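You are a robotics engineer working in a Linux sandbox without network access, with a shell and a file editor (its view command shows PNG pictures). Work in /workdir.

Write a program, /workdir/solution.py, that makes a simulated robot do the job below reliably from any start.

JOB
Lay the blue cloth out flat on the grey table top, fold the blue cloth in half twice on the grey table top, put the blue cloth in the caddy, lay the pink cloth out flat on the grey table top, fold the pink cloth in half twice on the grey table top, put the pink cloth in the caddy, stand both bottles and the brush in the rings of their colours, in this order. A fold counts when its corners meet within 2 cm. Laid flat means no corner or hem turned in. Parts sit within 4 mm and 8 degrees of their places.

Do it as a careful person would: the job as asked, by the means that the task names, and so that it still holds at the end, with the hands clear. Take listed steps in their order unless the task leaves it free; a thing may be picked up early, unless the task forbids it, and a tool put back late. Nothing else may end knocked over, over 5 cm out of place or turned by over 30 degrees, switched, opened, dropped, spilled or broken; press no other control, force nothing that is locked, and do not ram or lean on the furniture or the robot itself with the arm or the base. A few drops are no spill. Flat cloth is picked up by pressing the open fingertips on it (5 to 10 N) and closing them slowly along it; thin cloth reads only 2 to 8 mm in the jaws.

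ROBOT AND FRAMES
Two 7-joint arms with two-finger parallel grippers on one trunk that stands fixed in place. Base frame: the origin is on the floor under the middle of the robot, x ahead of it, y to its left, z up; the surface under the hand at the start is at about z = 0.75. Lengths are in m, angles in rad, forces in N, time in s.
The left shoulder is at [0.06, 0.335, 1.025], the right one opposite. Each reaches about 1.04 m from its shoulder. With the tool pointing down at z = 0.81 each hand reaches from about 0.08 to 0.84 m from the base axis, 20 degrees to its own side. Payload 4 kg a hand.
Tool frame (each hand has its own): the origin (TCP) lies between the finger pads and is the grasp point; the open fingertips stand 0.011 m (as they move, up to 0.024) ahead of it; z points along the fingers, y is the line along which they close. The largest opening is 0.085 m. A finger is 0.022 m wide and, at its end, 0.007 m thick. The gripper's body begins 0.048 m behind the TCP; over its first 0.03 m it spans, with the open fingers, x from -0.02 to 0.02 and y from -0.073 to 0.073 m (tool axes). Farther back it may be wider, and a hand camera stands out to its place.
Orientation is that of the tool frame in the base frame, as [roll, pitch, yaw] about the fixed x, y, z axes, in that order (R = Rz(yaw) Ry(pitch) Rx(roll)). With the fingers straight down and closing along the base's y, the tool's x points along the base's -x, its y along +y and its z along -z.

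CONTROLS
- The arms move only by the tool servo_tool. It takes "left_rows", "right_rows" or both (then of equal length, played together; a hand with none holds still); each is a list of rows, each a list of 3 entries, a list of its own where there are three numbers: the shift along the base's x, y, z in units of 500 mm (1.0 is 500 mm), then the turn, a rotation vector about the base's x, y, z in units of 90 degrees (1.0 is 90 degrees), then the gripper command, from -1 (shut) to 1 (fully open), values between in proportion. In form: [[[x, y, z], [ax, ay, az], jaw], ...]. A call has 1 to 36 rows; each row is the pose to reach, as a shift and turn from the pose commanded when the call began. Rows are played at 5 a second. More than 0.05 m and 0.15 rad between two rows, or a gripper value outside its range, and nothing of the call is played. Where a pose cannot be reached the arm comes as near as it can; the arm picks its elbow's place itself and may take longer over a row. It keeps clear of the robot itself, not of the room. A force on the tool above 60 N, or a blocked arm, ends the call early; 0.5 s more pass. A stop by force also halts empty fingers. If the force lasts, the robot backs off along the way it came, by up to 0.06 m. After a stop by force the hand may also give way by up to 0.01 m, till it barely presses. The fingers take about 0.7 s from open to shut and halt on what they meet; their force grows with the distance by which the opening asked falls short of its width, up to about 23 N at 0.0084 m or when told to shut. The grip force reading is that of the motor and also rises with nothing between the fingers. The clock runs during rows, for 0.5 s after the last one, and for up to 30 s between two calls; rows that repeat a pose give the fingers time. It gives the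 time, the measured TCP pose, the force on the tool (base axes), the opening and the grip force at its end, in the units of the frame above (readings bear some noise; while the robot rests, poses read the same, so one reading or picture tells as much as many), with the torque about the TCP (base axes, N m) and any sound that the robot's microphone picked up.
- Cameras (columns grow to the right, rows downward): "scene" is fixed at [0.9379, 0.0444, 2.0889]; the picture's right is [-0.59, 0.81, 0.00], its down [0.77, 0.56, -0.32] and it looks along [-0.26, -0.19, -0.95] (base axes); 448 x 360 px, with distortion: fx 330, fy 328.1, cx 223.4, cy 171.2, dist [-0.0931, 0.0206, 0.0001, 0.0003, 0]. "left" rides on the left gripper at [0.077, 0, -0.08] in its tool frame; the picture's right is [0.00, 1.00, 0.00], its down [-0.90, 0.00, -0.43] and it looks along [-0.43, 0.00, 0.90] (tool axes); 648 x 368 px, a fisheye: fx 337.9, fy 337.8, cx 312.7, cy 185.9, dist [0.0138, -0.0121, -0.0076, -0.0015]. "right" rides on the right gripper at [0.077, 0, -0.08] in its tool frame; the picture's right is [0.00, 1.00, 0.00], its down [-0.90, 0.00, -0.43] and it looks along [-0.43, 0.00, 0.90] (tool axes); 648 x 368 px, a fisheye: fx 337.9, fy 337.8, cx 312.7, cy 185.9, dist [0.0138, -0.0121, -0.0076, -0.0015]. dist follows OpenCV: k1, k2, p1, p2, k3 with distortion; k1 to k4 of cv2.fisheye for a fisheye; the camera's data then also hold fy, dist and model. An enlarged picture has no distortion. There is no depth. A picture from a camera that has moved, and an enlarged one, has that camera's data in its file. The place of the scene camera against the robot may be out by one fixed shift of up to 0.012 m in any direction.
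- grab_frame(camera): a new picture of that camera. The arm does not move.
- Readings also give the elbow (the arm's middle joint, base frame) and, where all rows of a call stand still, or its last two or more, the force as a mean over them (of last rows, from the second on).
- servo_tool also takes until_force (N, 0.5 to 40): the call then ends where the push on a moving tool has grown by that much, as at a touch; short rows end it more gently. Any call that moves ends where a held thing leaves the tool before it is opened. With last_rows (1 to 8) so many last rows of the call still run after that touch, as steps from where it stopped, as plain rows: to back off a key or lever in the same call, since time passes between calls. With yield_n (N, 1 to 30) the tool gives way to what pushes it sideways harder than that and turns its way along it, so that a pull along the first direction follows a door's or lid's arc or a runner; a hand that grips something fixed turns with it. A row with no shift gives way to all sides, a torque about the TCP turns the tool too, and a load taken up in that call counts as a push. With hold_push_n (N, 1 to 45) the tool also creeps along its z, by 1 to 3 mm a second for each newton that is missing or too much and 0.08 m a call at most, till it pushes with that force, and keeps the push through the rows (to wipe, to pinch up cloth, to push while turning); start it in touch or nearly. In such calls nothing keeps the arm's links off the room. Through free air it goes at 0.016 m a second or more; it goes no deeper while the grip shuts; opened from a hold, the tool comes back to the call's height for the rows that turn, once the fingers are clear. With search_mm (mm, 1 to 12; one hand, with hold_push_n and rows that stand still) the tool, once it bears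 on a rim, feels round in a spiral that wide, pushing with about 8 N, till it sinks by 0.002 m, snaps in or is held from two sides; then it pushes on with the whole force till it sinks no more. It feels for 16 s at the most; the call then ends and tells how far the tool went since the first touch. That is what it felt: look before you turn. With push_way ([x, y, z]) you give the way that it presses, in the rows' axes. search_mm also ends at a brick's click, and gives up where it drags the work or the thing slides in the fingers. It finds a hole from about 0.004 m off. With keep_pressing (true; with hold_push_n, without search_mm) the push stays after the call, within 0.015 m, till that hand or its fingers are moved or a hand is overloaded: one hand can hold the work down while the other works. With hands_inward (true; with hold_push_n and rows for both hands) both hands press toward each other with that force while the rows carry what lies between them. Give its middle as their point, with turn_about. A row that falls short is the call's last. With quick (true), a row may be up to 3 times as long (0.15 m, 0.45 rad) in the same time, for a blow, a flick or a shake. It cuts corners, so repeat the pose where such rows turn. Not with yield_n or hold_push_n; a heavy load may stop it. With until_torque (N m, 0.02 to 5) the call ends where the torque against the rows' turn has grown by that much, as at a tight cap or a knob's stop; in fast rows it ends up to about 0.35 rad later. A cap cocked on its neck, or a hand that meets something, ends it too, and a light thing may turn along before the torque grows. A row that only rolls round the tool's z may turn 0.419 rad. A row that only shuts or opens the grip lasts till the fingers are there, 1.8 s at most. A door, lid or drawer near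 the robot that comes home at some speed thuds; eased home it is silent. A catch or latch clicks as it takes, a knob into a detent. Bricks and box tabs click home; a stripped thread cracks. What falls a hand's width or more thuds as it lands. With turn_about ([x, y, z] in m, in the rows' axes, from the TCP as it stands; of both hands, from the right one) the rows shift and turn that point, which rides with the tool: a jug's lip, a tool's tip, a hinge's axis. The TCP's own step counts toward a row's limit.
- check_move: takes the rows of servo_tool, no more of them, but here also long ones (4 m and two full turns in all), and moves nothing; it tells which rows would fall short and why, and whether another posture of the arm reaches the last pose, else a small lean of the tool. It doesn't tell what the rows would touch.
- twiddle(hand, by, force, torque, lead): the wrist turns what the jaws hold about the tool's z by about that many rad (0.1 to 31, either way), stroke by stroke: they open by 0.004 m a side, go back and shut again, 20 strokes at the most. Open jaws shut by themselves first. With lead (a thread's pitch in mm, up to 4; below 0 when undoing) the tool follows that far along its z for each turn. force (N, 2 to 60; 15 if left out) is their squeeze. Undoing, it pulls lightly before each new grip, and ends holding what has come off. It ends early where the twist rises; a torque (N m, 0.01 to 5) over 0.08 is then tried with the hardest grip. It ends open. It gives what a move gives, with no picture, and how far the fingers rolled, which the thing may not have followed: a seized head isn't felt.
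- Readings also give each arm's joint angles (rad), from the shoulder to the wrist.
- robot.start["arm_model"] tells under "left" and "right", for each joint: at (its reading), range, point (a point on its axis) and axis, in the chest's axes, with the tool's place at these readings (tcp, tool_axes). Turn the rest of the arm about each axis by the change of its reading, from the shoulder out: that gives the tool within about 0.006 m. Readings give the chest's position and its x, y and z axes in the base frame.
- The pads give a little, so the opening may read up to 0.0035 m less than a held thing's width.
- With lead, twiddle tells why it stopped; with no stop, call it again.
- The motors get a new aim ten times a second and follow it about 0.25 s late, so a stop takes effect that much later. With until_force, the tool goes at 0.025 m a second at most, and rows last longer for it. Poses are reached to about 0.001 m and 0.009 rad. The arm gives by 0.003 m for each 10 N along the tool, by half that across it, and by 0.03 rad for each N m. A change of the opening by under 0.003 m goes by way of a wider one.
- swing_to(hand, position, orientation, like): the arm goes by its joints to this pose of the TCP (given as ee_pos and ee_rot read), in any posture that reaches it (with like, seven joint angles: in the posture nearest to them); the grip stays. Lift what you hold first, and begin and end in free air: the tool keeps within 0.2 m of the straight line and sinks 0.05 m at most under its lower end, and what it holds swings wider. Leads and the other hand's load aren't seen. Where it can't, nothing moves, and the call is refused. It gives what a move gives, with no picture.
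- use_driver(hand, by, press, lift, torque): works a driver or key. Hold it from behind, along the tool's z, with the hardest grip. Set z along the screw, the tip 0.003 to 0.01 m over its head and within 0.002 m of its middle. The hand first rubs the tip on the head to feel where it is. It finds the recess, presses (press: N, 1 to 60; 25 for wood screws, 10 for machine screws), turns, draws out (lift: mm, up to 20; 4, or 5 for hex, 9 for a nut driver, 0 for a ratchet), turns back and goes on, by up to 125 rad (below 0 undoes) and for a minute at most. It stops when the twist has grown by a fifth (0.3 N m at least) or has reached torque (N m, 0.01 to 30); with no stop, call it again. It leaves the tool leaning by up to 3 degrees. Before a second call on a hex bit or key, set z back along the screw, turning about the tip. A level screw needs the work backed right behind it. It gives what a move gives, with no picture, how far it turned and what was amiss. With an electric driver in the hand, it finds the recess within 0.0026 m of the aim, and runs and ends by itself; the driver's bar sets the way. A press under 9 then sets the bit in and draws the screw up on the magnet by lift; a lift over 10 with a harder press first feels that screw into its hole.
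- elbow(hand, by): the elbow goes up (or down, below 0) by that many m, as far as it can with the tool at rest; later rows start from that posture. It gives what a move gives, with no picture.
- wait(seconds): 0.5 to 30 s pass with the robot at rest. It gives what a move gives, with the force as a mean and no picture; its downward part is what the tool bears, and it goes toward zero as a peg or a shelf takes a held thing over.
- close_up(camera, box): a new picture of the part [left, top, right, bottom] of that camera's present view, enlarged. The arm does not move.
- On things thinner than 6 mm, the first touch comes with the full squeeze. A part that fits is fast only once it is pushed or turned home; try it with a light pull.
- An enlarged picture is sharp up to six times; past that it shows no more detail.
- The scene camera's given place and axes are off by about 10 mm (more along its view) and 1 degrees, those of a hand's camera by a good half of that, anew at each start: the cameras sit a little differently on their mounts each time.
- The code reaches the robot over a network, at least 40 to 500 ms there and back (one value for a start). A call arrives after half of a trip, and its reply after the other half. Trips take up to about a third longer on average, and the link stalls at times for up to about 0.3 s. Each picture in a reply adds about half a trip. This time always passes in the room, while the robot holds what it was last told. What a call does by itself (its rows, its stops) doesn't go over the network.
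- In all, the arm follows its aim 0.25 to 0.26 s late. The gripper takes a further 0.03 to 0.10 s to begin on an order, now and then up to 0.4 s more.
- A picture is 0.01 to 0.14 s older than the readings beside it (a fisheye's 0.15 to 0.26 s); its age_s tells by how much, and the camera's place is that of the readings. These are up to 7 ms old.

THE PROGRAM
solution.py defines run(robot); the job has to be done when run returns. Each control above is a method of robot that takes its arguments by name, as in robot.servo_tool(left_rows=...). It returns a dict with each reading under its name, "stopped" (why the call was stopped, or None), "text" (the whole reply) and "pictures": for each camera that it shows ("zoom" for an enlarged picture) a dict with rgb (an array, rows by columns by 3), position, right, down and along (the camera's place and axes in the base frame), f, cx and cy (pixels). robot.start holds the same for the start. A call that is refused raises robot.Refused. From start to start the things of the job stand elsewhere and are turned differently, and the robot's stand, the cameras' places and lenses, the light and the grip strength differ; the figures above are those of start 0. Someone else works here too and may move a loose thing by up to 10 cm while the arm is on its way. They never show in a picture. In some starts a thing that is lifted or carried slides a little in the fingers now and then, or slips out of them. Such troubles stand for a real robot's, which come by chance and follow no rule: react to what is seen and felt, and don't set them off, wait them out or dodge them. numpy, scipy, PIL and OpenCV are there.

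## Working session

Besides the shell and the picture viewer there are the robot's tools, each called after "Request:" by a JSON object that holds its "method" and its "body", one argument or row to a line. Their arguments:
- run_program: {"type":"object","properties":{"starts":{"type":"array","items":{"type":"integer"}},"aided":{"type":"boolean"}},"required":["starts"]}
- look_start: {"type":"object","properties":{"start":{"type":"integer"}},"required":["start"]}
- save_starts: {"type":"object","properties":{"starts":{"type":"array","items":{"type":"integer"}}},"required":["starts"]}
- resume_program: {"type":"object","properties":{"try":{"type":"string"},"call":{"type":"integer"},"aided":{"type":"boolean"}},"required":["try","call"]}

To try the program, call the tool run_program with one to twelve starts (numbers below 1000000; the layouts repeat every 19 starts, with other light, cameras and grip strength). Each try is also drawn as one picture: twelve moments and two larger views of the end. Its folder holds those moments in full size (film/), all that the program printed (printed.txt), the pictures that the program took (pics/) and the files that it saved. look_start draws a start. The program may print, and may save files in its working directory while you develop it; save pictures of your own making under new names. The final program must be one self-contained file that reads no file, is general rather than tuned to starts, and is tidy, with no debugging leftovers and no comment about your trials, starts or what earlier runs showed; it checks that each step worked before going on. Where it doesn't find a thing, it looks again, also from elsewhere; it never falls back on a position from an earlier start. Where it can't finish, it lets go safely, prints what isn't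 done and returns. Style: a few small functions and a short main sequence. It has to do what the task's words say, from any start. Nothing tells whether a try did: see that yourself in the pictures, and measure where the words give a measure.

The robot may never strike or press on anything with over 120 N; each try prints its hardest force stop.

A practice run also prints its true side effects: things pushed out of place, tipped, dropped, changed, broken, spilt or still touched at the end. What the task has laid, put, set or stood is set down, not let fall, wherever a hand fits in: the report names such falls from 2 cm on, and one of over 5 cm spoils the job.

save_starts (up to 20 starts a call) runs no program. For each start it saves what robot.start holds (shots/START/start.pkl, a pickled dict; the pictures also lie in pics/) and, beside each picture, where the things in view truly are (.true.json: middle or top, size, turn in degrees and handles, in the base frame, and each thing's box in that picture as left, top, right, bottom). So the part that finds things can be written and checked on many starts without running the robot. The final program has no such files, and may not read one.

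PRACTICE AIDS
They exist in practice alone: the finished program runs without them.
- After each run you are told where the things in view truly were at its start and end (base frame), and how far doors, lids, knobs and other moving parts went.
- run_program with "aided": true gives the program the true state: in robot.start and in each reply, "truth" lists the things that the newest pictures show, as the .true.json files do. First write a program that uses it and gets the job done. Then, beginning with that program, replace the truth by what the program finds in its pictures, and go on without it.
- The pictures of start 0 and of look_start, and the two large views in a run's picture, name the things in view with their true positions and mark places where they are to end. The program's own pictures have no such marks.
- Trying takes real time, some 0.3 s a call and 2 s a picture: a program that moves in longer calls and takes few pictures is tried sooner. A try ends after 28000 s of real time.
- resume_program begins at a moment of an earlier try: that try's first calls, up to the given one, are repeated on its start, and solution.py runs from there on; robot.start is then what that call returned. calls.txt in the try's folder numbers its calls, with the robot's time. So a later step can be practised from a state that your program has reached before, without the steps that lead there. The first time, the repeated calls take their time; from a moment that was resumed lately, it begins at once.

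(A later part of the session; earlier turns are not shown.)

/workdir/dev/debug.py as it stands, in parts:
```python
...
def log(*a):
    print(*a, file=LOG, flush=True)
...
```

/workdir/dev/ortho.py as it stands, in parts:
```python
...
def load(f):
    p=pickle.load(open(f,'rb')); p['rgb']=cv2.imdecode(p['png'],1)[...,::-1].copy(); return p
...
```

```bash
cd /workdir; python3 - <<'E'
import glob,re,collections
D=collections.defaultdict(list)
for d in sorted(glob.glob(f'runs/078_*')):
    L=[l.split() for l in open(d+'/log.txt') if ' gather ' in l and l.startswith('   #')]
    for a,b in zip(L,L[1:]):
        if a[4]=='left' and b[4]=='right' and a[0]==b[0] and 0<float(a[11])<0.045:
            e=lambda w:float(w[w.index('elb')+1])
            D[(round(float(a[5])*20)/20,round(float(a[6])*50)/50,round(float(b[6])*50)/50,round(float(a[9])/4)*4,round(float(b[9])/4)*4)].append((e(a),e(b)))
for k in sorted(D): print(k,min(D[k],key=lambda e:e[0]-e[1]),end='; ')
E
echo; grep -B14 -A8 "#430 t=946" runs/078_start6/log.txt | grep -v "^[a-zS]" | cut -c1-220; grep -n "SEEN k08[3-9]\|SEEN k1[012]" runs/078_start4/log.txt | cut -c1-30 | tr '\n' ' '; python3 - <<'E'
import glob,pickle
last=None
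for f in sorted(glob.glob('/workdir/runs/078_start4/k*.pkl')):
    t=[t for t in pickle.load(open(f,'rb'))['truth'] or [] if t['name']=='caddy']
    if t and t[0].get('top')!=last: last=t[0].get('top'); print(f[-8:],last)
E
```

```text
(0.25, 0.06, 0.0, 8, 16) (0.13, -0.09); (0.25, 0.08, -0.02, 8, 16) (0.13, -0.1); (0.25, 0.08, 0.0, 8, 16) (0.13, -0.1); (0.25, 0.18, 0.0, 8, 16) (0.11, -0.07); (0.25, 0.18, 0.02, 8, 16) (0.12, -0.06); (0.25, 0.2, -0.02, 8, 16) (0.09, -0.07); (0.25, 0.2, 0.0, 8, 16) (0.1, -0.07); (0.3, 0.06, -0.02, 16, 16) (0.11, -0.11); (0.3, 0.06, -0.02, 16, 24) (0.1, -0.05); (0.3, 0.08, -0.1, 16, 16) (0.11, -0.11); (0.3, 0.08, -0.08, 16, 16) (0.1, -0.11); (0.3, 0.08, -0.08, 24, 24) (0.07, -0.05); (0.3, 0.08, -0.02, 16, 16) (0.11, -0.1); (0.3, 0.08, -0.02, 16, 24) (0.12, -0.05); (0.3, 0.08, 0.0, 12, 16) (0.14, -0.1); (0.3, 0.08, 0.0, 16, 16) (0.13, -0.11); (0.3, 0.08, 0.0, 16, 24) (0.12, -0.06); (0.3, 0.1, -0.12, 16, 16) (0.11, -0.07); (0.3, 0.1, -0.1, 16, 16) (0.11, -0.07); (0.3, 0.1, -0.1, 24, 24) (0.07, -0.06); (0.3, 0.1, -0.08, 16, 16) (0.11, -0.11); (0.3, 0.1, -0.08, 24, 24) (0.06, -0.05); (0.3, 0.12, -0.12, 16, 16) (0.09, -0.11); (0.3, 0.12, -0.1, 16, 16) (0.12, -0.12); (0.3, 0.12, -0.04, 12, 16) (0.13, -0.08); (0.3, 0.14, -0.04, 12, 16) (0.14, -0.07); (0.3, 0.14, -0.04, 12, 24) (0.15, -0.05); (0.3, 0.16, -0.06, 8, 16) (0.16, -0.08); (0.3, 0.16, -0.06, 8, 24) (0.16, -0.06); (0.35, 0.06, 0.0, 16, 16) (0.15, -0.12); (0.35, 0.08, -0.1, 28, 28) (0.07, -0.04); (0.35, 0.08, -0.08, 16, 16) (0.12, -0.05); (0.35, 0.08, -0.08, 28, 28) (0.07, -0.06); (0.35, 0.08, -0.02, 16, 16) (0.14, -0.13); (0.35, 0.08, -0.02, 24, 28) (0.09, -0.03); (0.35, 0.08, 0.0, 16, 16) (0.14, -0.13); (0.35, 0.08, 0.0, 24, 28) (0.1, -0.03); (0.35, 0.1, -0.12, 16, 16) (0.13, -0.14); (0.35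, 0.1, -0.12, 28, 24) (0.04, -0.08); (0.35, 0.1, -0.1, 16, 16) (0.13, -0.11); (0.35, 0.1, -0.1, 28, 28) (0.07, -0.04); (0.35, 0.12, -0.12, 16, 16) (0.13, -0.13); (0.35, 0.12, -0.12, 24, 24) (0.07, -0.06); (0.35, 0.12, -0.04, 20, 28) (0.09, -0.05); (0.35, 0.12, -0.04, 24, 28) (0.07, -0.04); (0.35, 0.14, -0.06, 16, 16) (0.14, -0.07); (0.35, 0.14, -0.06, 16, 28) (0.12, -0.07); (0.35, 0.14, -0.06, 20, 28) (0.09, -0.05); (0.35, 0.14, -0.04, 16, 16) (0.14, -0.07); (0.35, 0.16, -0.08, 16, 16) (0.14, -0.1); (0.35, 0.16, -0.08, 16, 28) (0.12, -0.04); (0.35, 0.16, -0.06, 16, 28) (0.12, -0.05); (0.4, 0.06, -0.02, 16, 16) (0.18, -0.14); (0.4, 0.06, 0.0, 16, 16) (0.18, -0.14); (0.4, 0.06, 0.0, 28, 28) (0.09, -0.05); (0.4, 0.08, -0.1, 16, 16) (0.14, -0.1); (0.4, 0.08, -0.08, 28, 28) (0.06, -0.07); (0.4, 0.08, -0.02, 16, 16) (0.17, -0.13); (0.4, 0.08, -0.02, 28, 28) (0.1, -0.05); (0.4, 0.08, 0.0, 16, 16) (0.18, -0.13); (0.4, 0.08, 0.0, 28, 28) (0.08, -0.06); (0.4, 0.1, -0.1, 28, 28) (0.06, -0.07); (0.4, 0.1, -0.08, 16, 16) (0.14, -0.12); (0.4, 0.12, -0.12, 16, 16) (0.15, -0.05); (0.4, 0.12, -0.12, 28, 28) (0.04, -0.11); (0.4, 0.14, 0.02, 16, 16) (0.17, 0.01); (0.4, 0.16, 0.0, 24, 28) (0.16, -0.03); (0.4, 0.16, 0.02, 16, 16) (0.18, 0.0); (0.4, 0.18, -0.04, 16, 16) (0.19, -0.06); (0.4, 0.18, -0.04, 24, 28) (0.14, -0.06); (0.4, 0.18, -0.02, 16, 16) (0.2, -0.06); (0.4, 0.18, 0.0, 16, 16) (0.18, -0.02); (0.4, 0.18, 0.0, 24, 28) (0.12, -0.04); (0.4, 0.2, -0.04, 20, 28) (0.15, -0.05); 
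   #419 t=932 w1597 travel right 0.687 -0.314 1.049 -90 3 15 0.085 miss 1 w 0.0851 F [0.3, -0.3, -0.2] q -0.3 0.9 -0.6 0.6 0.2 1.7 1.5 elb -0.42  
   #421 pic 88 right
   #422 t=937 w1600 travel right 0.736 -0.299 0.841 -225 -1 5 0.085 miss 1 w 0.0851 F [-0.6, 0.1, -0.5] q 0.2 1.1 0.6 0.6 -0.6 1.5 -0.6 elb -0.27  
   #424 pic 89 right
NOTE variant 2
   #425 t=940 w1603 travel right 0.520 -0.265 1.010 -150 0 0 0.085 miss 2 w 0.0851 F [0.2, -0.3, 0.8] q 0.2 0.4 0.0 1.4 -0.0 1.3 0.4 elb -0.31  
   #426 pic 90 scene
   #427 t=943 w1605 travel left 0.673 0.426 0.986 180 10 14 0.085 miss 3 w 0.0832 F [-0.2, 0.5, 0.3] q -0.5 0.9 -1.1 1.1 1.0 1.5 -0.4 elb 0.48  
   #429 pic 91 left
   #430 t=946 w1607 travel left 0.644 0.436 0.780 205 0 0 0.050 miss 57 w 0.0501 F [0.5, -0.3, -0.4] q -0.6 1.1 -1.0 1.2 0.9 1.3 -0.8 elb 0.54 NOTOK in row 5 (left hand): the arm was blocked (upper arm on something outsi
     TEXT left joints allow a turn about the tool's z of: [4.014, -3.316] | the left upper arm leant on something, up to 66 N | hardest press of base, trunk or arm so far: 60 N | stops so far: 1 | stopped in row 5 (left 
   #431 t=948 w1609 travel left 0.520 0.265 1.010 250 0 0 0.085 miss 2 w 0.0853 F [-0.4, -0.4, 0.2] q -0.1 0.4 -0.3 1.4 0.1 1.3 -1.5 elb 0.34  
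   #432 t=951 w1611 travel left 0.644 0.436 0.780 205 0 0 0.050 miss 1 w 0.0506 F [0.7, 0.0, -0.1] q -0.5 1.0 -0.7 1.2 0.7 1.1 -0.7 elb 0.51  
   #433 t=952 w1613 gather left 0.644 0.436 0.749 205 0 0 0.050 miss 1 w 0.0506 F [0.3, -0.2, 1.4] q -0.5 1.1 -0.7 1.2 0.7 1.1 -0.7 elb 0.51  
   #434 t=956 w1624 gather left 0.644 0.436 0.752 205 0 0 0.000 miss 3 w 0.0074 F [-0.2, 0.4, 9.0] q -0.5 1.1 -0.7 1.3 0.7 1.1 -0.7 elb 0.51  
   #435 t=957 w1627 gather left 0.644 0.436 0.772 205 0 0 0.000 miss 7 w 0.0029 F [0.0, 0.7, -0.1] q -0.5 1.0 -0.7 1.2 0.7 1.1 -0.7 elb 0.51  
WIDTHS [0.0029]
559:SEEN k083 #348 t=679 blue  573:SEEN k084 #359 t=706 blue  581:SEEN k086 #364 t=712 blue  596:SEEN k088 #377 t=742 blue  605:SEEN k089 #384 t=754 blue  761:SEEN k101 #470 t=968 blue  770:SEEN k102 #477 t=980 blue  794:SEEN k103 #488 t=1014 blue 803:SEEN k104 #495 t=1027 blue 827:SEEN k105 #506 t=1055 blue 836:SEEN k106 #513 t=1068 blue 849:SEEN k107 #520 t=1084 blue 855:SEEN k109 #526 t=1089 blue 879:SEEN k110 #537 t=1121 blue 887:SEEN k111 #543 t=1137 blue 900:SEEN k112 #550 t=1153 blue 922:SEEN k113 #561 t=1189 blue 930:SEEN k114 #567 t=1203 blue 945:SEEN k115 #574 t=1218 blue 972:SEEN k116 #588 t=1273 blue 980:SEEN k117 #594 t=1288 blue 994:SEEN k118 #601 t=1304 blue 1016:SEEN k119 #612 t=1345 blu 1031:SEEN k120 #622 t=1371 blu 1041:SEEN k121 #629 t=1387 blu 1055:SEEN k122 #636 t=1401 blu k000.pkl [0.522, -0.315, 0.754]
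k087.pkl [0.525, -0.347, 0.754]
```

```bash
cd /workdir; sed -n 566,596p runs/078_start4/log.txt | grep -v "^[a-z]" | cut -c1-170; python3 - <<'E'
import glob,re,collections
O=[]
for d in sorted(glob.glob('runs/07[48]_*')):
    T=open(d+'/log.txt').read(); cy=eval(re.search(r'^BEGIN (\[.*?\])',T,re.M)[1])[1]; o=[]
    for l in T.split('\n'):
        w=l.split()
        if 'elb' in w and w[4]=='left': o.append((round(float(w[w.index('elb')+1])-cy,2),d[5:],round(cy,2),w[0],w[3],*w[5:9],w[w.index('q')+3]))
    print(*max(o))
E
```

```text
WIDTHS [0.0025]
   #354 t=699 w1115 stow right 0.602 -0.354 0.764 -0 0 20 0.000 miss 2 w 0.0025 F [1.0, 0.0, 3.4] q -0.8 1.5 -1.6 1.4 1.2 1.4 2.6 elb -0.64  
NOTE peek #354 [[[0.666, -0.351, 0.781], [0.673, -0.362, 0.766], [0.676, -0.355, 0.764], [0.65, -0.235, 0.755]]] [0.604, -0.353, 0.763]
   #356 t=702 w1121 stow right 0.604 -0.361 0.823 -0 -0 20 0.030 miss 2 w 0.0298 F [-0.4, 0.2, 0.5] q -0.8 1.4 -1.6 1.3 1.1 1.5 2.6 elb -0.64  
   #357 t=705 w1122 travel right 0.603 -0.361 1.050 -90 -0 15 0.085 miss 1 w 0.0851 F [0.4, 0.7, 0.0] q -0.5 0.7 -0.6 0.9 0.1 1.6 1.6 elb -0.45  
   #359 pic 84 right
SEEN k084 #359 t=706 blue cover 0.26 [[111, 140, 141, 153], [27, 0, 25, 4], 26] [[0.665, -0.362, 0.773], [0.674, -0.364, 0.755], [0.676, -0.357, 0.755], [0.65, -0.236, 0.
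NOTE variant 2
   #360 t=708 w1124 travel right 0.520 -0.330 1.010 -150 0 0 0.085 miss 3 w 0.0851 F [0.3, -0.5, 0.3] q 0.2 0.4 0.3 1.4 -0.1 1.3 0.6 elb -0.30  
   #361 pic 85 scene
   #362 t=710 w1126 travel right 0.621 -0.344 1.050 -90 -0 15 0.085 miss 3 w 0.0851 F [0.3, 0.0, 0.8] q -0.4 0.7 -0.6 0.9 0.1 1.6 1.5 elb -0.44  
   #364 pic 86 right
SEEN k086 #364 t=712 blue cover 0.26 [[109, 139, 142, 152], [24, 0, 27, 4], 26] [[0.665, -0.362, 0.773], [0.674, -0.364, 0.755], [0.676, -0.357, 0.755], [0.65, -0.236, 0.
   #365 t=714 w1130 travel right 0.598 -0.289 0.780 -205 0 0 0.050 miss 2 w 0.0505 F [0.7, 0.7, -0.1] q 0.6 1.0 1.0 1.5 -0.9 1.1 0.1 elb -0.14  
   #366 t=716 w1134 gather right 0.598 -0.289 0.749 -205 0 0 0.050 miss 4 w 0.0507 F [-0.1, -1.1, 8.6] q 0.6 1.0 1.0 1.5 -0.9 1.1 0.2 elb -0.13  
   #367 t=724 w1161 gather right 0.598 -0.289 0.756 -205 0 0 0.000 miss 1 w 0.0059 F [-0.7, -0.6, 9.9] q 0.6 1.0 1.0 1.5 -0.9 1.1 0.2 elb -0.14  
   #368 t=725 w1168 gather right 0.598 -0.289 0.776 -205 0 0 0.000 miss 5 w 0.0025 F [-1.1, -0.7, -0.5] q 0.6 1.0 1.0 1.5 -0.9 1.1 0.1 elb -0.14  
WIDTHS [0.0025]
   #369 t=729 w1182 trail right 0.500 0.100 1.120 -205 18 18 0.000 miss 2 w 0.0025 F [0.2, -0.5, -0.8] q 1.4 0.6 1.3 1.2 -0.8 1.4 -0.7 elb -0.10  
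   #370 t=732 w1195 trail right 0.500 -0.160 0.759 -205 0 0 0.000 miss 2 w 0.0025 F [-0.6, 0.7, 5.4] q 0.9 0.9 1.0 1.8 -0.9 1.0 -0.0 elb -0.06  
   #371 t=735 w1203 let_go right 0.500 -0.222 0.789 -205 0 0 0.035 miss 2 w 0.0352 F [-0.8, -0.3, 0.6] q 0.9 0.8 1.0 1.8 -0.9 1.0 0.1 elb -0.09  
   #372 t=738 w1205 travel right 0.500 -0.077 1.050 -90 -0 15 0.085 miss 2 w 0.0848 F [-0.4, -0.7, -0.8] q 0.8 0.4 0.6 1.3 -0.5 1.4 1.5 elb -0.21  
   #374 pic 87 right
   #375 t=741 w1207 travel right 0.504 -0.203 1.050 -90 -0 15 0.085 miss 4 w 0.0848 F [0.2, -0.4, -0.2] q 0.6 0.4 0.7 1.4 -0.5 1.5 1.7 elb -0.25  
   #377 pic 88 right
SEEN k088 #377 t=742 blue cover 0.23 [[92, 234, 124, 109], [4, 16, 32, 3], 21] [[0.578, -0.223, 0.756], [0.528, -0.204, 0.751], [0.533, -0.205, 0.751], [0.454, -0.058, 0.
0.7 074_start10 -0.33 #303 travel 0.520 0.200 1.010 250 -0.7
0.68 074_start12 -0.32 #249 travel 0.520 0.205 1.010 250 -0.6
0.75 074_start13 -0.32 #170 travel 0.656 0.364 0.986 180 -0.8
0.74 074_start17 -0.36 #212 travel 0.520 0.200 1.010 250 -0.8
0.64 074_start18 -0.22 #275 travel 0.520 0.304 1.010 250 -0.8
0.76 074_start2 -0.16 #241 gather 0.487 0.550 0.772 220 -0.8
0.68 074_start4 -0.32 #353 travel 0.520 0.200 1.010 250 -0.7
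0.62 074_start5 -0.21 #376 travel 0.520 0.314 1.010 250 -0.7
0.71 074_start6 -0.25 #273 travel 0.624 0.424 0.986 180 -0.9
0.59 074_start7 -0.16 #29 travel 0.345 0.418 0.986 180 0.9
0.65 074_start8 -0.26 #348 travel 0.520 0.255 1.010 250 -0.7
0.67 074_start9 -0.31 #253 travel 0.520 0.210 1.010 250 -0.7
0.73 078_start0 -0.36 #615 travel 0.675 0.310 0.986 180 -0.7
0.79 078_start1 -0.32 #378 gather 0.538 0.386 0.749 228 -0.5
0.74 078_start11 -0.36 #623 travel 0.520 0.200 1.010 250 -0.8
0.72 078_start15 -0.21 #378 gather 0.564 0.472 0.749 228 -0.5
0.6 078_start16 -0.17 #693 travel 0.520 0.346 1.010 250 -0.8
0.58 078_start2 -0.16 #31 gather 0.391 0.562 0.752 246 0.4
0.65 078_start3 -0.21 #379 travel 0.677 0.441 0.986 180 -0.7
0.7 078_start4 -0.32 #329 travel 0.520 0.200 1.010 250 -0.8
0.69 078_start5 -0.21 #431 gather 0.581 0.503 0.772 205 -0.3
0.79 078_start6 -0.25 #430 travel 0.644 0.436 0.780 205 -1.0
0.59 078_start7 -0.16 #562 travel 0.520 0.361 1.010 250 -0.7
0.68 078_start9 -0.31 #646 travel 0.520 0.211 1.010 250 -0.7
```

```bash
cd /workdir; ls dev; wc -l dev/*.py; cat dev/mk.sh; cat dev/z.py; cat dev/m_main.py
```

```text
a_core.py
all.py
b.sh
b_see.py
brief.py
c_cloth.py
cb.py
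cb2.py
crn.py
d_fold.py
debug.py
e_parts.py
ears.py
f_stand.py
ferr.py
flats.py
hem.py
land.py
last.sh
m_main.py
mk.sh
mont.py
obl.py
old
ortho.py
p.py
parts.sh
pick.py
pred.py
ps.py
raw.py
res.py
sheet.py
show.sh
stw.py
sub.py
tg.py
v.sh
x.py
x_blue.py
x_parts.py
x_rep.py
y.py
z.py
  206 dev/a_core.py
   12 dev/all.py
  104 dev/b_see.py
   23 dev/brief.py
  268 dev/c_cloth.py
   18 dev/cb.py
   21 dev/cb2.py
   12 dev/crn.py
  321 dev/d_fold.py
   87 dev/debug.py
   89 dev/e_parts.py
   30 dev/ears.py
  162 dev/f_stand.py
   22 dev/ferr.py
   13 dev/flats.py
    8 dev/hem.py
   30 dev/land.py
   50 dev/m_main.py
   13 dev/mont.py
   16 dev/obl.py
   27 dev/ortho.py
    1 dev/p.py
   11 dev/pick.py
   25 dev/pred.py
    9 dev/ps.py
   13 dev/raw.py
   17 dev/res.py
   11 dev/sheet.py
   13 dev/stw.py
   14 dev/sub.py
   15 dev/tg.py
    5 dev/x.py
   16 dev/x_blue.py
   14 dev/x_parts.py
   25 dev/x_rep.py
   10 dev/y.py
   15 dev/z.py
 1746 total
cd /workdir; cat dev/[a-h]_*.py "$@" dev/debug.py > solution.py; python3 -c "import solution"; rm -f log.txt; python3 -m pyflakes solution.py 2>/dev/null | grep -v redefinition

ROUNDS = 14
INSET, LEAN2 = 0.02, 10
JUT, HEIGHT, JUT2, EAR, STROKE = 0.009, 0.02, 0.018, 0.0055, (0.025, 0.008)
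def look(rig, h="right"):
    snap(rig, h)
GOES = 1
SCOOP, WINDOW = 15, (0.002, 0.010)
BACK, HOP, ARC = 0.018, 0.012, ((0.16, 0.05), (0.5, 0.075), (0.8, 0.052), (1, 0.026))
INSET2, WINDOW2 = 0.02, (-0.002, 0.002)
def tagged(rig, tag, box):
    for h in HANDS:
        rig.picture(h, box); KEPT[-1].update(tag=tag, colour=COLOUR, tip=rig.measured(h)[0]); dump()
def oblique(rig, box, colour):
    view(rig, "right", box[1] + 0.25 * (box.mean(axis=0) - box[1]), 0.2, 225, (-15, 15), [240, 40, 386, 180]); KEPT[-1]["oblique"] = box; KEPT[-1]["colour"] = colour; dump()


# ---------------------------------------------------------------- the job

def put_away(rig, colour, place, front, caddy, along):
    """Fetches a cloth, folds it and puts it in the caddy, beginning again where that goes wrong."""
    global COLOUR
    COLOUR = colour
    for _ in range(GOES):
        fetch(rig, colour, place - [0, 0.13], place + [0, 0.13])
        for hand in 2 * HANDS:
            if hand not in rig.mount:
                calibrate(rig, hand, middle(see_cloth(rig, colour, place)))
        if fold_and_stow(rig, colour, place, front, caddy, along):
            return
        log("NOTE AGAIN")
        lay_down(rig, place)
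    raise Unfinished(f"the {colour} cloth is not folded in the caddy")


def let_go_safely(rig):
    """Lowers what a hand still holds till it rests, and lets it go."""
    for hand in holders(rig):
        rig.move({hand: [changed(rig.pose[hand], rise=TABLE + 0.01 - rig.pose[hand][2])]}, until_force=3)
        rig.move({hand: [changed(rig.pose[hand], opening=0.06)] * 3})


def run(robot):
    rig, to_do = Rig(robot), ["blue cloth", "pink cloth", *(part.name for part in PARTS)]
    global STROKE, INSET
    VARIANT = int(rig.reply['left_ee_pos'][0] * 1e4) % 4; STROKE = ((0.025, 0.008), (0.012, 0.0))[VARIANT % 2]; INSET = (0.02, 0.026)[VARIANT // 2]; log('NOTE variant', VARIANT)
    try:
        caddy = find_caddy(rig, SHOULDER["right"][:2] + [0.55, 0])
        rig.between = max(-0.03, caddy[1] + 0.29)
        front = feel_front(rig)
        place = np.array([max(0.5, front + 0.16), rig.between])
        log("BEGIN", caddy.tolist(), place.tolist(), front)
        if locate_cloth(rig, "pink")[1] < place[1] + 0.3:
            fetch(rig, "pink", caddy[:2] + [0.25, 0.69], caddy[:2] + [0.06, 0.69])
        for colour, along in (("blue", 0.079), ("pink", -0.079)):
            put_away(rig, colour, place, front, caddy, along)
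            to_do.pop(0)
        for part in PARTS:
            caddy = stand_part(rig, part, caddy)
            to_do.pop(0)
    except (Unfinished, robot.Refused) as trouble:
        print(f"Stopped: {trouble}. Not done: {', '.join(to_do)}.")
        log("NOTE STOPPED", trouble)
        let_go_safely(rig)
    travel(rig, {})
```

```bash
cd /workdir; cat dev/a_core.py dev/b_see.py
```

```text
"""Flattens, folds and stows two cloths, then stands two bottles and a brush in their rings.

A pose is [x, y, z of the shut fingertips, yaw, tip toward x, tip toward y, opening], its angles in degrees.
"""
import itertools
from collections import namedtuple
from contextlib import suppress

import cv2
import numpy as np
from scipy.ndimage import gaussian_filter1d, minimum_filter1d
from scipy.optimize import least_squares, minimize
from scipy.spatial.transform import Rotation

TABLE = 0.75
OPEN = 0.085
HANDS = ("left", "right")
SIDE = {"left": 1, "right": -1}
OTHER = {"left": "right", "right": "left"}
SHOULDER = {hand: np.array([0.06, 0.335 * SIDE[hand], 1.025]) for hand in HANDS}
ARM_LENGTH, FOLDED_ARM, HAND_LENGTH, FINGERTIP, FINGER = 0.715, 0.255, 0.334, 0.024, 0.022
X, Y, Z = np.eye(3)
# Side offset and yaw of a resting hand. A high yaw keeps the left elbow in, clear of the wall.
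REST = {"left": (0.23, 250), "right": (-0.3, -150)}
BRISK = dict(speed=0.35, spin=16, quick=True)


class Unfinished(Exception):
    """A step of the job could not be done."""


# ---------------------------------------------------------------- geometry

def norm(v):
    return np.linalg.norm(v, axis=-1)


def unit(v):
    return np.asarray(v, float) / (norm(v)[..., None] + 1e-12)


def across(v):
    return np.array([-v[1], v[0]])


def heading(degrees):
    return np.array([np.cos(np.radians(degrees)), np.sin(np.radians(degrees))])


def bearing(v):
    return np.degrees(np.arctan2(v[1], v[0]))


def rotated(v, degrees):
    return norm(v) * heading(bearing(v) + degrees)


def nearest(angle, to, period=360):
    return to + (angle - to + period / 2) % period - period / 2


def at(xy, height):
    return np.array([xy[0], xy[1], TABLE + height])


def attitude(yaw, tip_x=0.0, tip_y=0.0):
    """Fingers down, then tipped; at yaw 0 they close along y and the camera is on the robot's side."""
    return (Rotation.from_rotvec([tip_y, -tip_x, 0], degrees=True)
            * Rotation.from_euler("ZY", [yaw, 180], degrees=True))


def make_pose(xy, height, yaw, tip=(0, 0), opening=0.0):
    return np.array([*at(xy, height), yaw, *tip, opening])


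def changed(pose, shift=(0, 0), rise=0.0, tip=(0, 0), opening=None):
    return pose + [*shift, rise, 0, *tip, 0 if opening is None else opening - pose[6]]


def outward(hand, xy):
    return unit(np.asarray(xy[:2]) - SHOULDER[hand][:2])


def behind(pose, distance):
    return pose[:3] - distance * attitude(*pose[3:6]).apply(Z)


def stretch(hand, pose):
    return norm(behind(pose, HAND_LENGTH) - SHOULDER[hand])


def in_reach(hand, pose):
    return stretch(hand, pose) < ARM_LENGTH


def reaching(hand, pose):
    """The pose with the fingers tipped away from the shoulder as far as it takes to reach it."""
    poses = [changed(pose, tip=tip * outward(hand, pose)) for tip in range(0, 70, 3)]
    return next((pose for pose in poses if in_reach(hand, pose)), poses[-1])


def handy(hand, xy, yaw):
    """A yaw that closes the fingers as nearly that way as the wrist allows with the elbow kept in."""
    most = 320 + SIDE[hand] * bearing(outward(hand, xy))
    return SIDE[hand] * np.clip(nearest(SIDE[hand] * yaw, (205 + most) / 2, 180), 205, most)


# ---------------------------------------------------------------- the robot

class Rig:
    """The robot, with the commanded pose of each hand and the measured error of each camera mount."""

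    def __init__(self, robot):
        self.robot, self.reply = robot, robot.start
        self.pose, self.mount = {}, {}
        self.between = self.reply["left_ee_pos"][1] - REST["left"][0]
        for hand in HANDS:
            yaw = SIDE[hand] * (160 - np.degrees(self.reply[hand + "_joint angles"][6]))
            self.read_pose(hand, yaw, min(OPEN, self.width(hand)))

    def width(self, hand):
        return self.reply[hand + "_width"]

    def measured(self, hand):
        turn = Rotation.from_euler("xyz", self.reply[hand + "_ee_rot"])
        return self.reply[hand + "_ee_pos"] + FINGERTIP * turn.apply(Z), turn

    def read_pose(self, hand, near_yaw, opening):
        place, turn = self.measured(hand)
        fingers = turn.apply(Z)
        tip = unit(fingers[:2]) * np.degrees(np.arccos(np.clip(-fingers[2], -1, 1)))
        yaw = bearing((attitude(0) * attitude(0, *tip).inv() * turn).apply(-X))
        self.pose[hand] = np.array([*place, nearest(yaw, near_yaw), *tip, opening])

    def miss(self, hand, pose):
        """How far the hand is from a pose, a turn counted over a lever of 0.13 m."""
        place, turn = self.measured(hand)
        return max(norm(place - pose[:3]), 0.13 * (turn * attitude(*pose[3:6]).inv()).magnitude())

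    def rows(self, paths):
        def row(start, pose):
            turn = (attitude(*pose[3:6]) * attitude(*start[3:6]).inv()).as_rotvec()
            shift, jaw = behind(pose, FINGERTIP) - behind(start, FINGERTIP), np.clip(2 * pose[6] / OPEN - 1, -1, 1)
            return [(shift / 0.5).tolist(), (turn / (np.pi / 2)).tolist(), float(jaw)]
        return {hand + "_rows": [row(self.pose[hand], pose) for pose in path] for hand, path in paths.items()}

    def sampled(self, paths, speed, spin):
        paths = {hand: np.vstack([self.pose[hand], *path]) for hand, path in paths.items()}
        legs = np.array([np.diff(path, axis=0) for path in paths.values()])
        counts = np.maximum(norm(legs[..., :3]) * 5 / speed, norm(legs[..., 3:6]) / spin).max(axis=0)
        knots = np.r_[0, np.cumsum(np.maximum(1, np.ceil(counts)))]
        return {hand: np.array([np.interp(np.arange(1, knots[-1] + 1), knots, c) for c in path.T]).T
                for hand, path in paths.items()}

    def move(self, paths, speed=0.22, spin=7, **options):
        """Takes one hand or both through their lists of poses; tells whether they arrived."""
        paths = self.sampled(paths, speed, spin)
        for first in range(0, max(map(len, paths.values())), 36):
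            part = {hand: path[first:first + 36] for hand, path in paths.items()}
            self.reply = self.robot.servo_tool(**self.rows(part), **options)
            for hand, path in part.items():
                self.pose[hand] = path[-1]
                settled = speed <= 0.1 or f"{hand} hand" in self.reply["text"]
                if self.reply["stopped"] or self.miss(hand, path[-1]) > (0.0018 if settled else 0.008):
                    self.read_pose(hand, path[-1, 3], path[-1, 6])
            if self.reply["stopped"]:
                return False
        return all(self.miss(hand, path[-1]) < 0.012 for hand, path in paths.items())

    def wait(self, seconds):
        self.reply = self.robot.wait(seconds=seconds)

    def picture(self, camera, box=None):
        reply = self.robot.close_up(camera=camera, box=box) if box else self.robot.grab_frame(camera=camera)
        return remounted(reply["pictures"]["zoom" if box else camera], self.mount.get(camera, np.zeros(6)))


def rest_pose(rig, hand):
    return make_pose((0.52, rig.between + REST[hand][0]), 0.26, REST[hand][1], opening=OPEN)


def travel(rig, goals, height=0.12):
    """Takes hands up, over and down to their goals, and a hand with none to rest; tells whether they arrived."""
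    resting = [h for h in HANDS if h not in goals and rig.miss(h, rest_pose(rig, h)) > 0.02]
    ends = {h: goals.get(h, rest_pose(rig, h)) for h in HANDS}

    def above(hand, poses):
        pose, gap = poses[hand], (poses[hand] - poses[OTHER[hand]])[:2]
        return reaching(hand, changed(pose, unit(gap) * max(0, 0.2 - norm(gap)) / 2, max(0, TABLE + height - pose[2])))
    paths = {h: [above(h, rig.pose), above(h, ends), ends[h]] for h in [*goals, *resting]}
    if paths:
        rig.move(paths, **BRISK)
    for hand in resting:
        straighten(rig, hand)
    return all(rig.miss(hand, goal) < 0.012 for hand, goal in goals.items())


def straighten(rig, hand):
    """Swings a resting arm back to a plain posture if its elbow has wandered."""
    pose, joints = rest_pose(rig, hand), rig.reply[hand + "_joint angles"]
    if rig.miss(hand, pose) > 0.02 or joints[1] < 0.1 or not -0.6 < joints[2] < 1.4:
        with suppress(rig.robot.Refused):
            rig.reply = rig.robot.swing_to(hand=hand, position=behind(pose, FINGERTIP).tolist(),
                                           orientation=attitude(*pose[3:6]).as_euler("xyz").tolist(),
                                           like=[0.3, 0.4, 0.1, 1.4, 0, 1.35, float(np.radians(160 - abs(pose[3])))])
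        rig.read_pose(hand, pose[3], rig.pose[hand][6])


# ---------------------------------------------------------------- cameras

CAMERA_ON_TOOL = np.array([0.077, 0.0, -0.08 - FINGERTIP])
WIDE, NARROW = [130, 30, 496, 230], [170, 20, 456, 240]
LEFT_VIEW = dict(yaw=180, slant=(-5, 14), distance=0.36)
# Hue, its tolerance and the least saturation, in OpenCV's units.
COLOURS = {"blue": (106, 9, 95), "pink": (169, 9, 50),
           "teal": (87, 8, 75), "red": (1, 5, 85), "yellow": (23, 7, 100)}


def axes(pic):
    return np.array([pic["right"], pic["down"], pic["along"]])


def remounted(pic, error):
    """The picture with its camera shifted and turned by the error of the mount."""
    right, down, along = Rotation.from_rotvec(error[3:]).as_matrix().T @ axes(pic)
    return dict(pic, position=pic["position"] + error[:3] @ axes(pic), right=right, down=down, along=along)


def lens(pic):
    matrix = np.array([[pic["f"], 0, pic["cx"]], [0, pic.get("fy", pic["f"]), pic["cy"]], [0, 0, 1]])
    return cv2.fisheye if pic.get("model") == "fisheye" else cv2, matrix, np.array(pic.get("dist", [0.0] * 4))


def rays(pic, pixels):
    model, matrix, dist = lens(pic)
    flat = model.undistortPoints(np.asarray(pixels, float).reshape(-1, 1, 2), matrix, dist).reshape(-1, 2)
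    return unit(flat @ axes(pic)[:2] + pic["along"])


def on_plane(pic, pixels, height):
    way = rays(pic, pixels)
    return (pic["position"] + way * (TABLE + height - pic["position"][2]) / np.minimum(way[:, 2:], -0.01))[:, :2]


def pixels_of(pic, points):
    """Where points are in a picture that has no distortion."""
    seen = (points - pic["position"]) @ axes(pic).T
    return pic["f"] * seen[..., :2] / np.maximum(seen[..., 2:], 0.01) + [pic["cx"], pic["cy"]]


def colour_mask(pic, colour):
    """Pixels of that colour, after the cast that the grey things show is taken out."""
    rgb = cv2.GaussianBlur(pic["rgb"], (0, 0), 0.8)
    grey = cv2.inRange(cv2.cvtColor(rgb, cv2.COLOR_RGB2HSV), (0, 0, 50), (180, 80, 245))
    cast = np.array(cv2.mean(rgb, grey)[:3]) + 1
    hsv = cv2.cvtColor((rgb * (cast.min() / cast)).astype(np.uint8), cv2.COLOR_RGB2HSV).astype(int)
    hue, tolerance, saturation = COLOURS[colour]
    near = np.abs((hsv[..., 0] - hue + 90) % 180 - 90) <= tolerance
    return (near & (hsv[..., 1] >= saturation) & (hsv[..., 2] >= 18)).astype(np.uint8)


def view(rig, hand, xy, distance=0.42, yaw=90, slant=(0, 0), box=WIDE):
    """A hand camera's picture of a place on the table, from as nearly above as the arm reaches."""
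    def pose(extra):
        tip = slant + extra * outward(hand, xy) - 15 * heading(yaw * SIDE[hand])
        gaze = attitude(yaw * SIDE[hand], *tip).apply(CAMERA_ON_TOOL + distance * np.array([-0.259, 0, 0.966]))
        return np.array([*(at(xy, 0) - gaze), yaw * SIDE[hand], *tip, OPEN])
    poses = [pose(extra) for extra in range(0, 46, 3)]
    goal = next((p for p in poses if in_reach(hand, p)), poses[-1])
    travel(rig, {hand: goal})
    rig.wait(0.5)
    return rig.picture(hand, box)


def outlooks(rig, xy):
    """The hands' pictures of the table round xy, from one place after another."""
    for shift in ((0, 0), (0, -0.15), (-0.15, 0), (0.15, 0), (0, 0.3), (0, 0.6)):
        spot = np.add(xy, np.multiply(shift, (1, np.sign(rig.between - xy[1]))))
        yield view(rig, "left", spot, **LEFT_VIEW) if spot[1] > rig.between + 0.1 else view(rig, "right", spot)


def features(pic):
    grey = cv2.createCLAHE(4.0, (8, 8)).apply(cv2.cvtColor(pic["rgb"], cv2.COLOR_RGB2GRAY))
    points, codes = cv2.SIFT_create(4000, contrastThreshold=0.01).detectAndCompute(grey, None)
    return np.array([point.pt for point in points]), codes


def matches(first, second):
    pairs = [a for a, b in cv2.BFMatcher().knnMatch(first[1], second[1], 2) if a.distance < 0.75 * b.distance]
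    return first[0][[m.queryIdx for m in pairs]], second[0][[m.trainIdx for m in pairs]]


def calibrate(rig, hand, xy):
    """Finds the mount error with which four views of the cloth's weave at xy agree."""
    yaws = (30, 80, 130, 200) if hand == "right" else (290, 255, 215, 175)
    views = zip((0.3, 0.24, 0.36, 0.27), yaws, ((20, 0), (0, -10 * SIDE[hand]), (0, 0), (-8, 0)))
    pics = [view(rig, hand, xy, *style, NARROW) for style in views]
    found = [features(pic) for pic in pics]
    pairs = [(i, j, *matches(found[i], found[j])) for i, j in itertools.combinations(range(len(pics)), 2)]

    def gaps(error):
        true = [remounted(pic, error) for pic in pics]
        return np.concatenate([0.05 * error] + [
            unit(np.cross(rays(true[i], a), rays(true[j], b))) @ (true[i]["position"] - true[j]["position"])
            for i, j, a, b in pairs if len(a)])
    error = np.zeros(6)
    for scale in (0.003, 0.0005):
        error = least_squares(gaps, error, loss="cauchy", f_scale=scale).x
    if np.sum(np.abs(gaps(error)) < 0.0005) > 100 and norm(error[:3]) < 0.02 and norm(error[3:]) < 0.035:
        rig.mount[hand] = error
```

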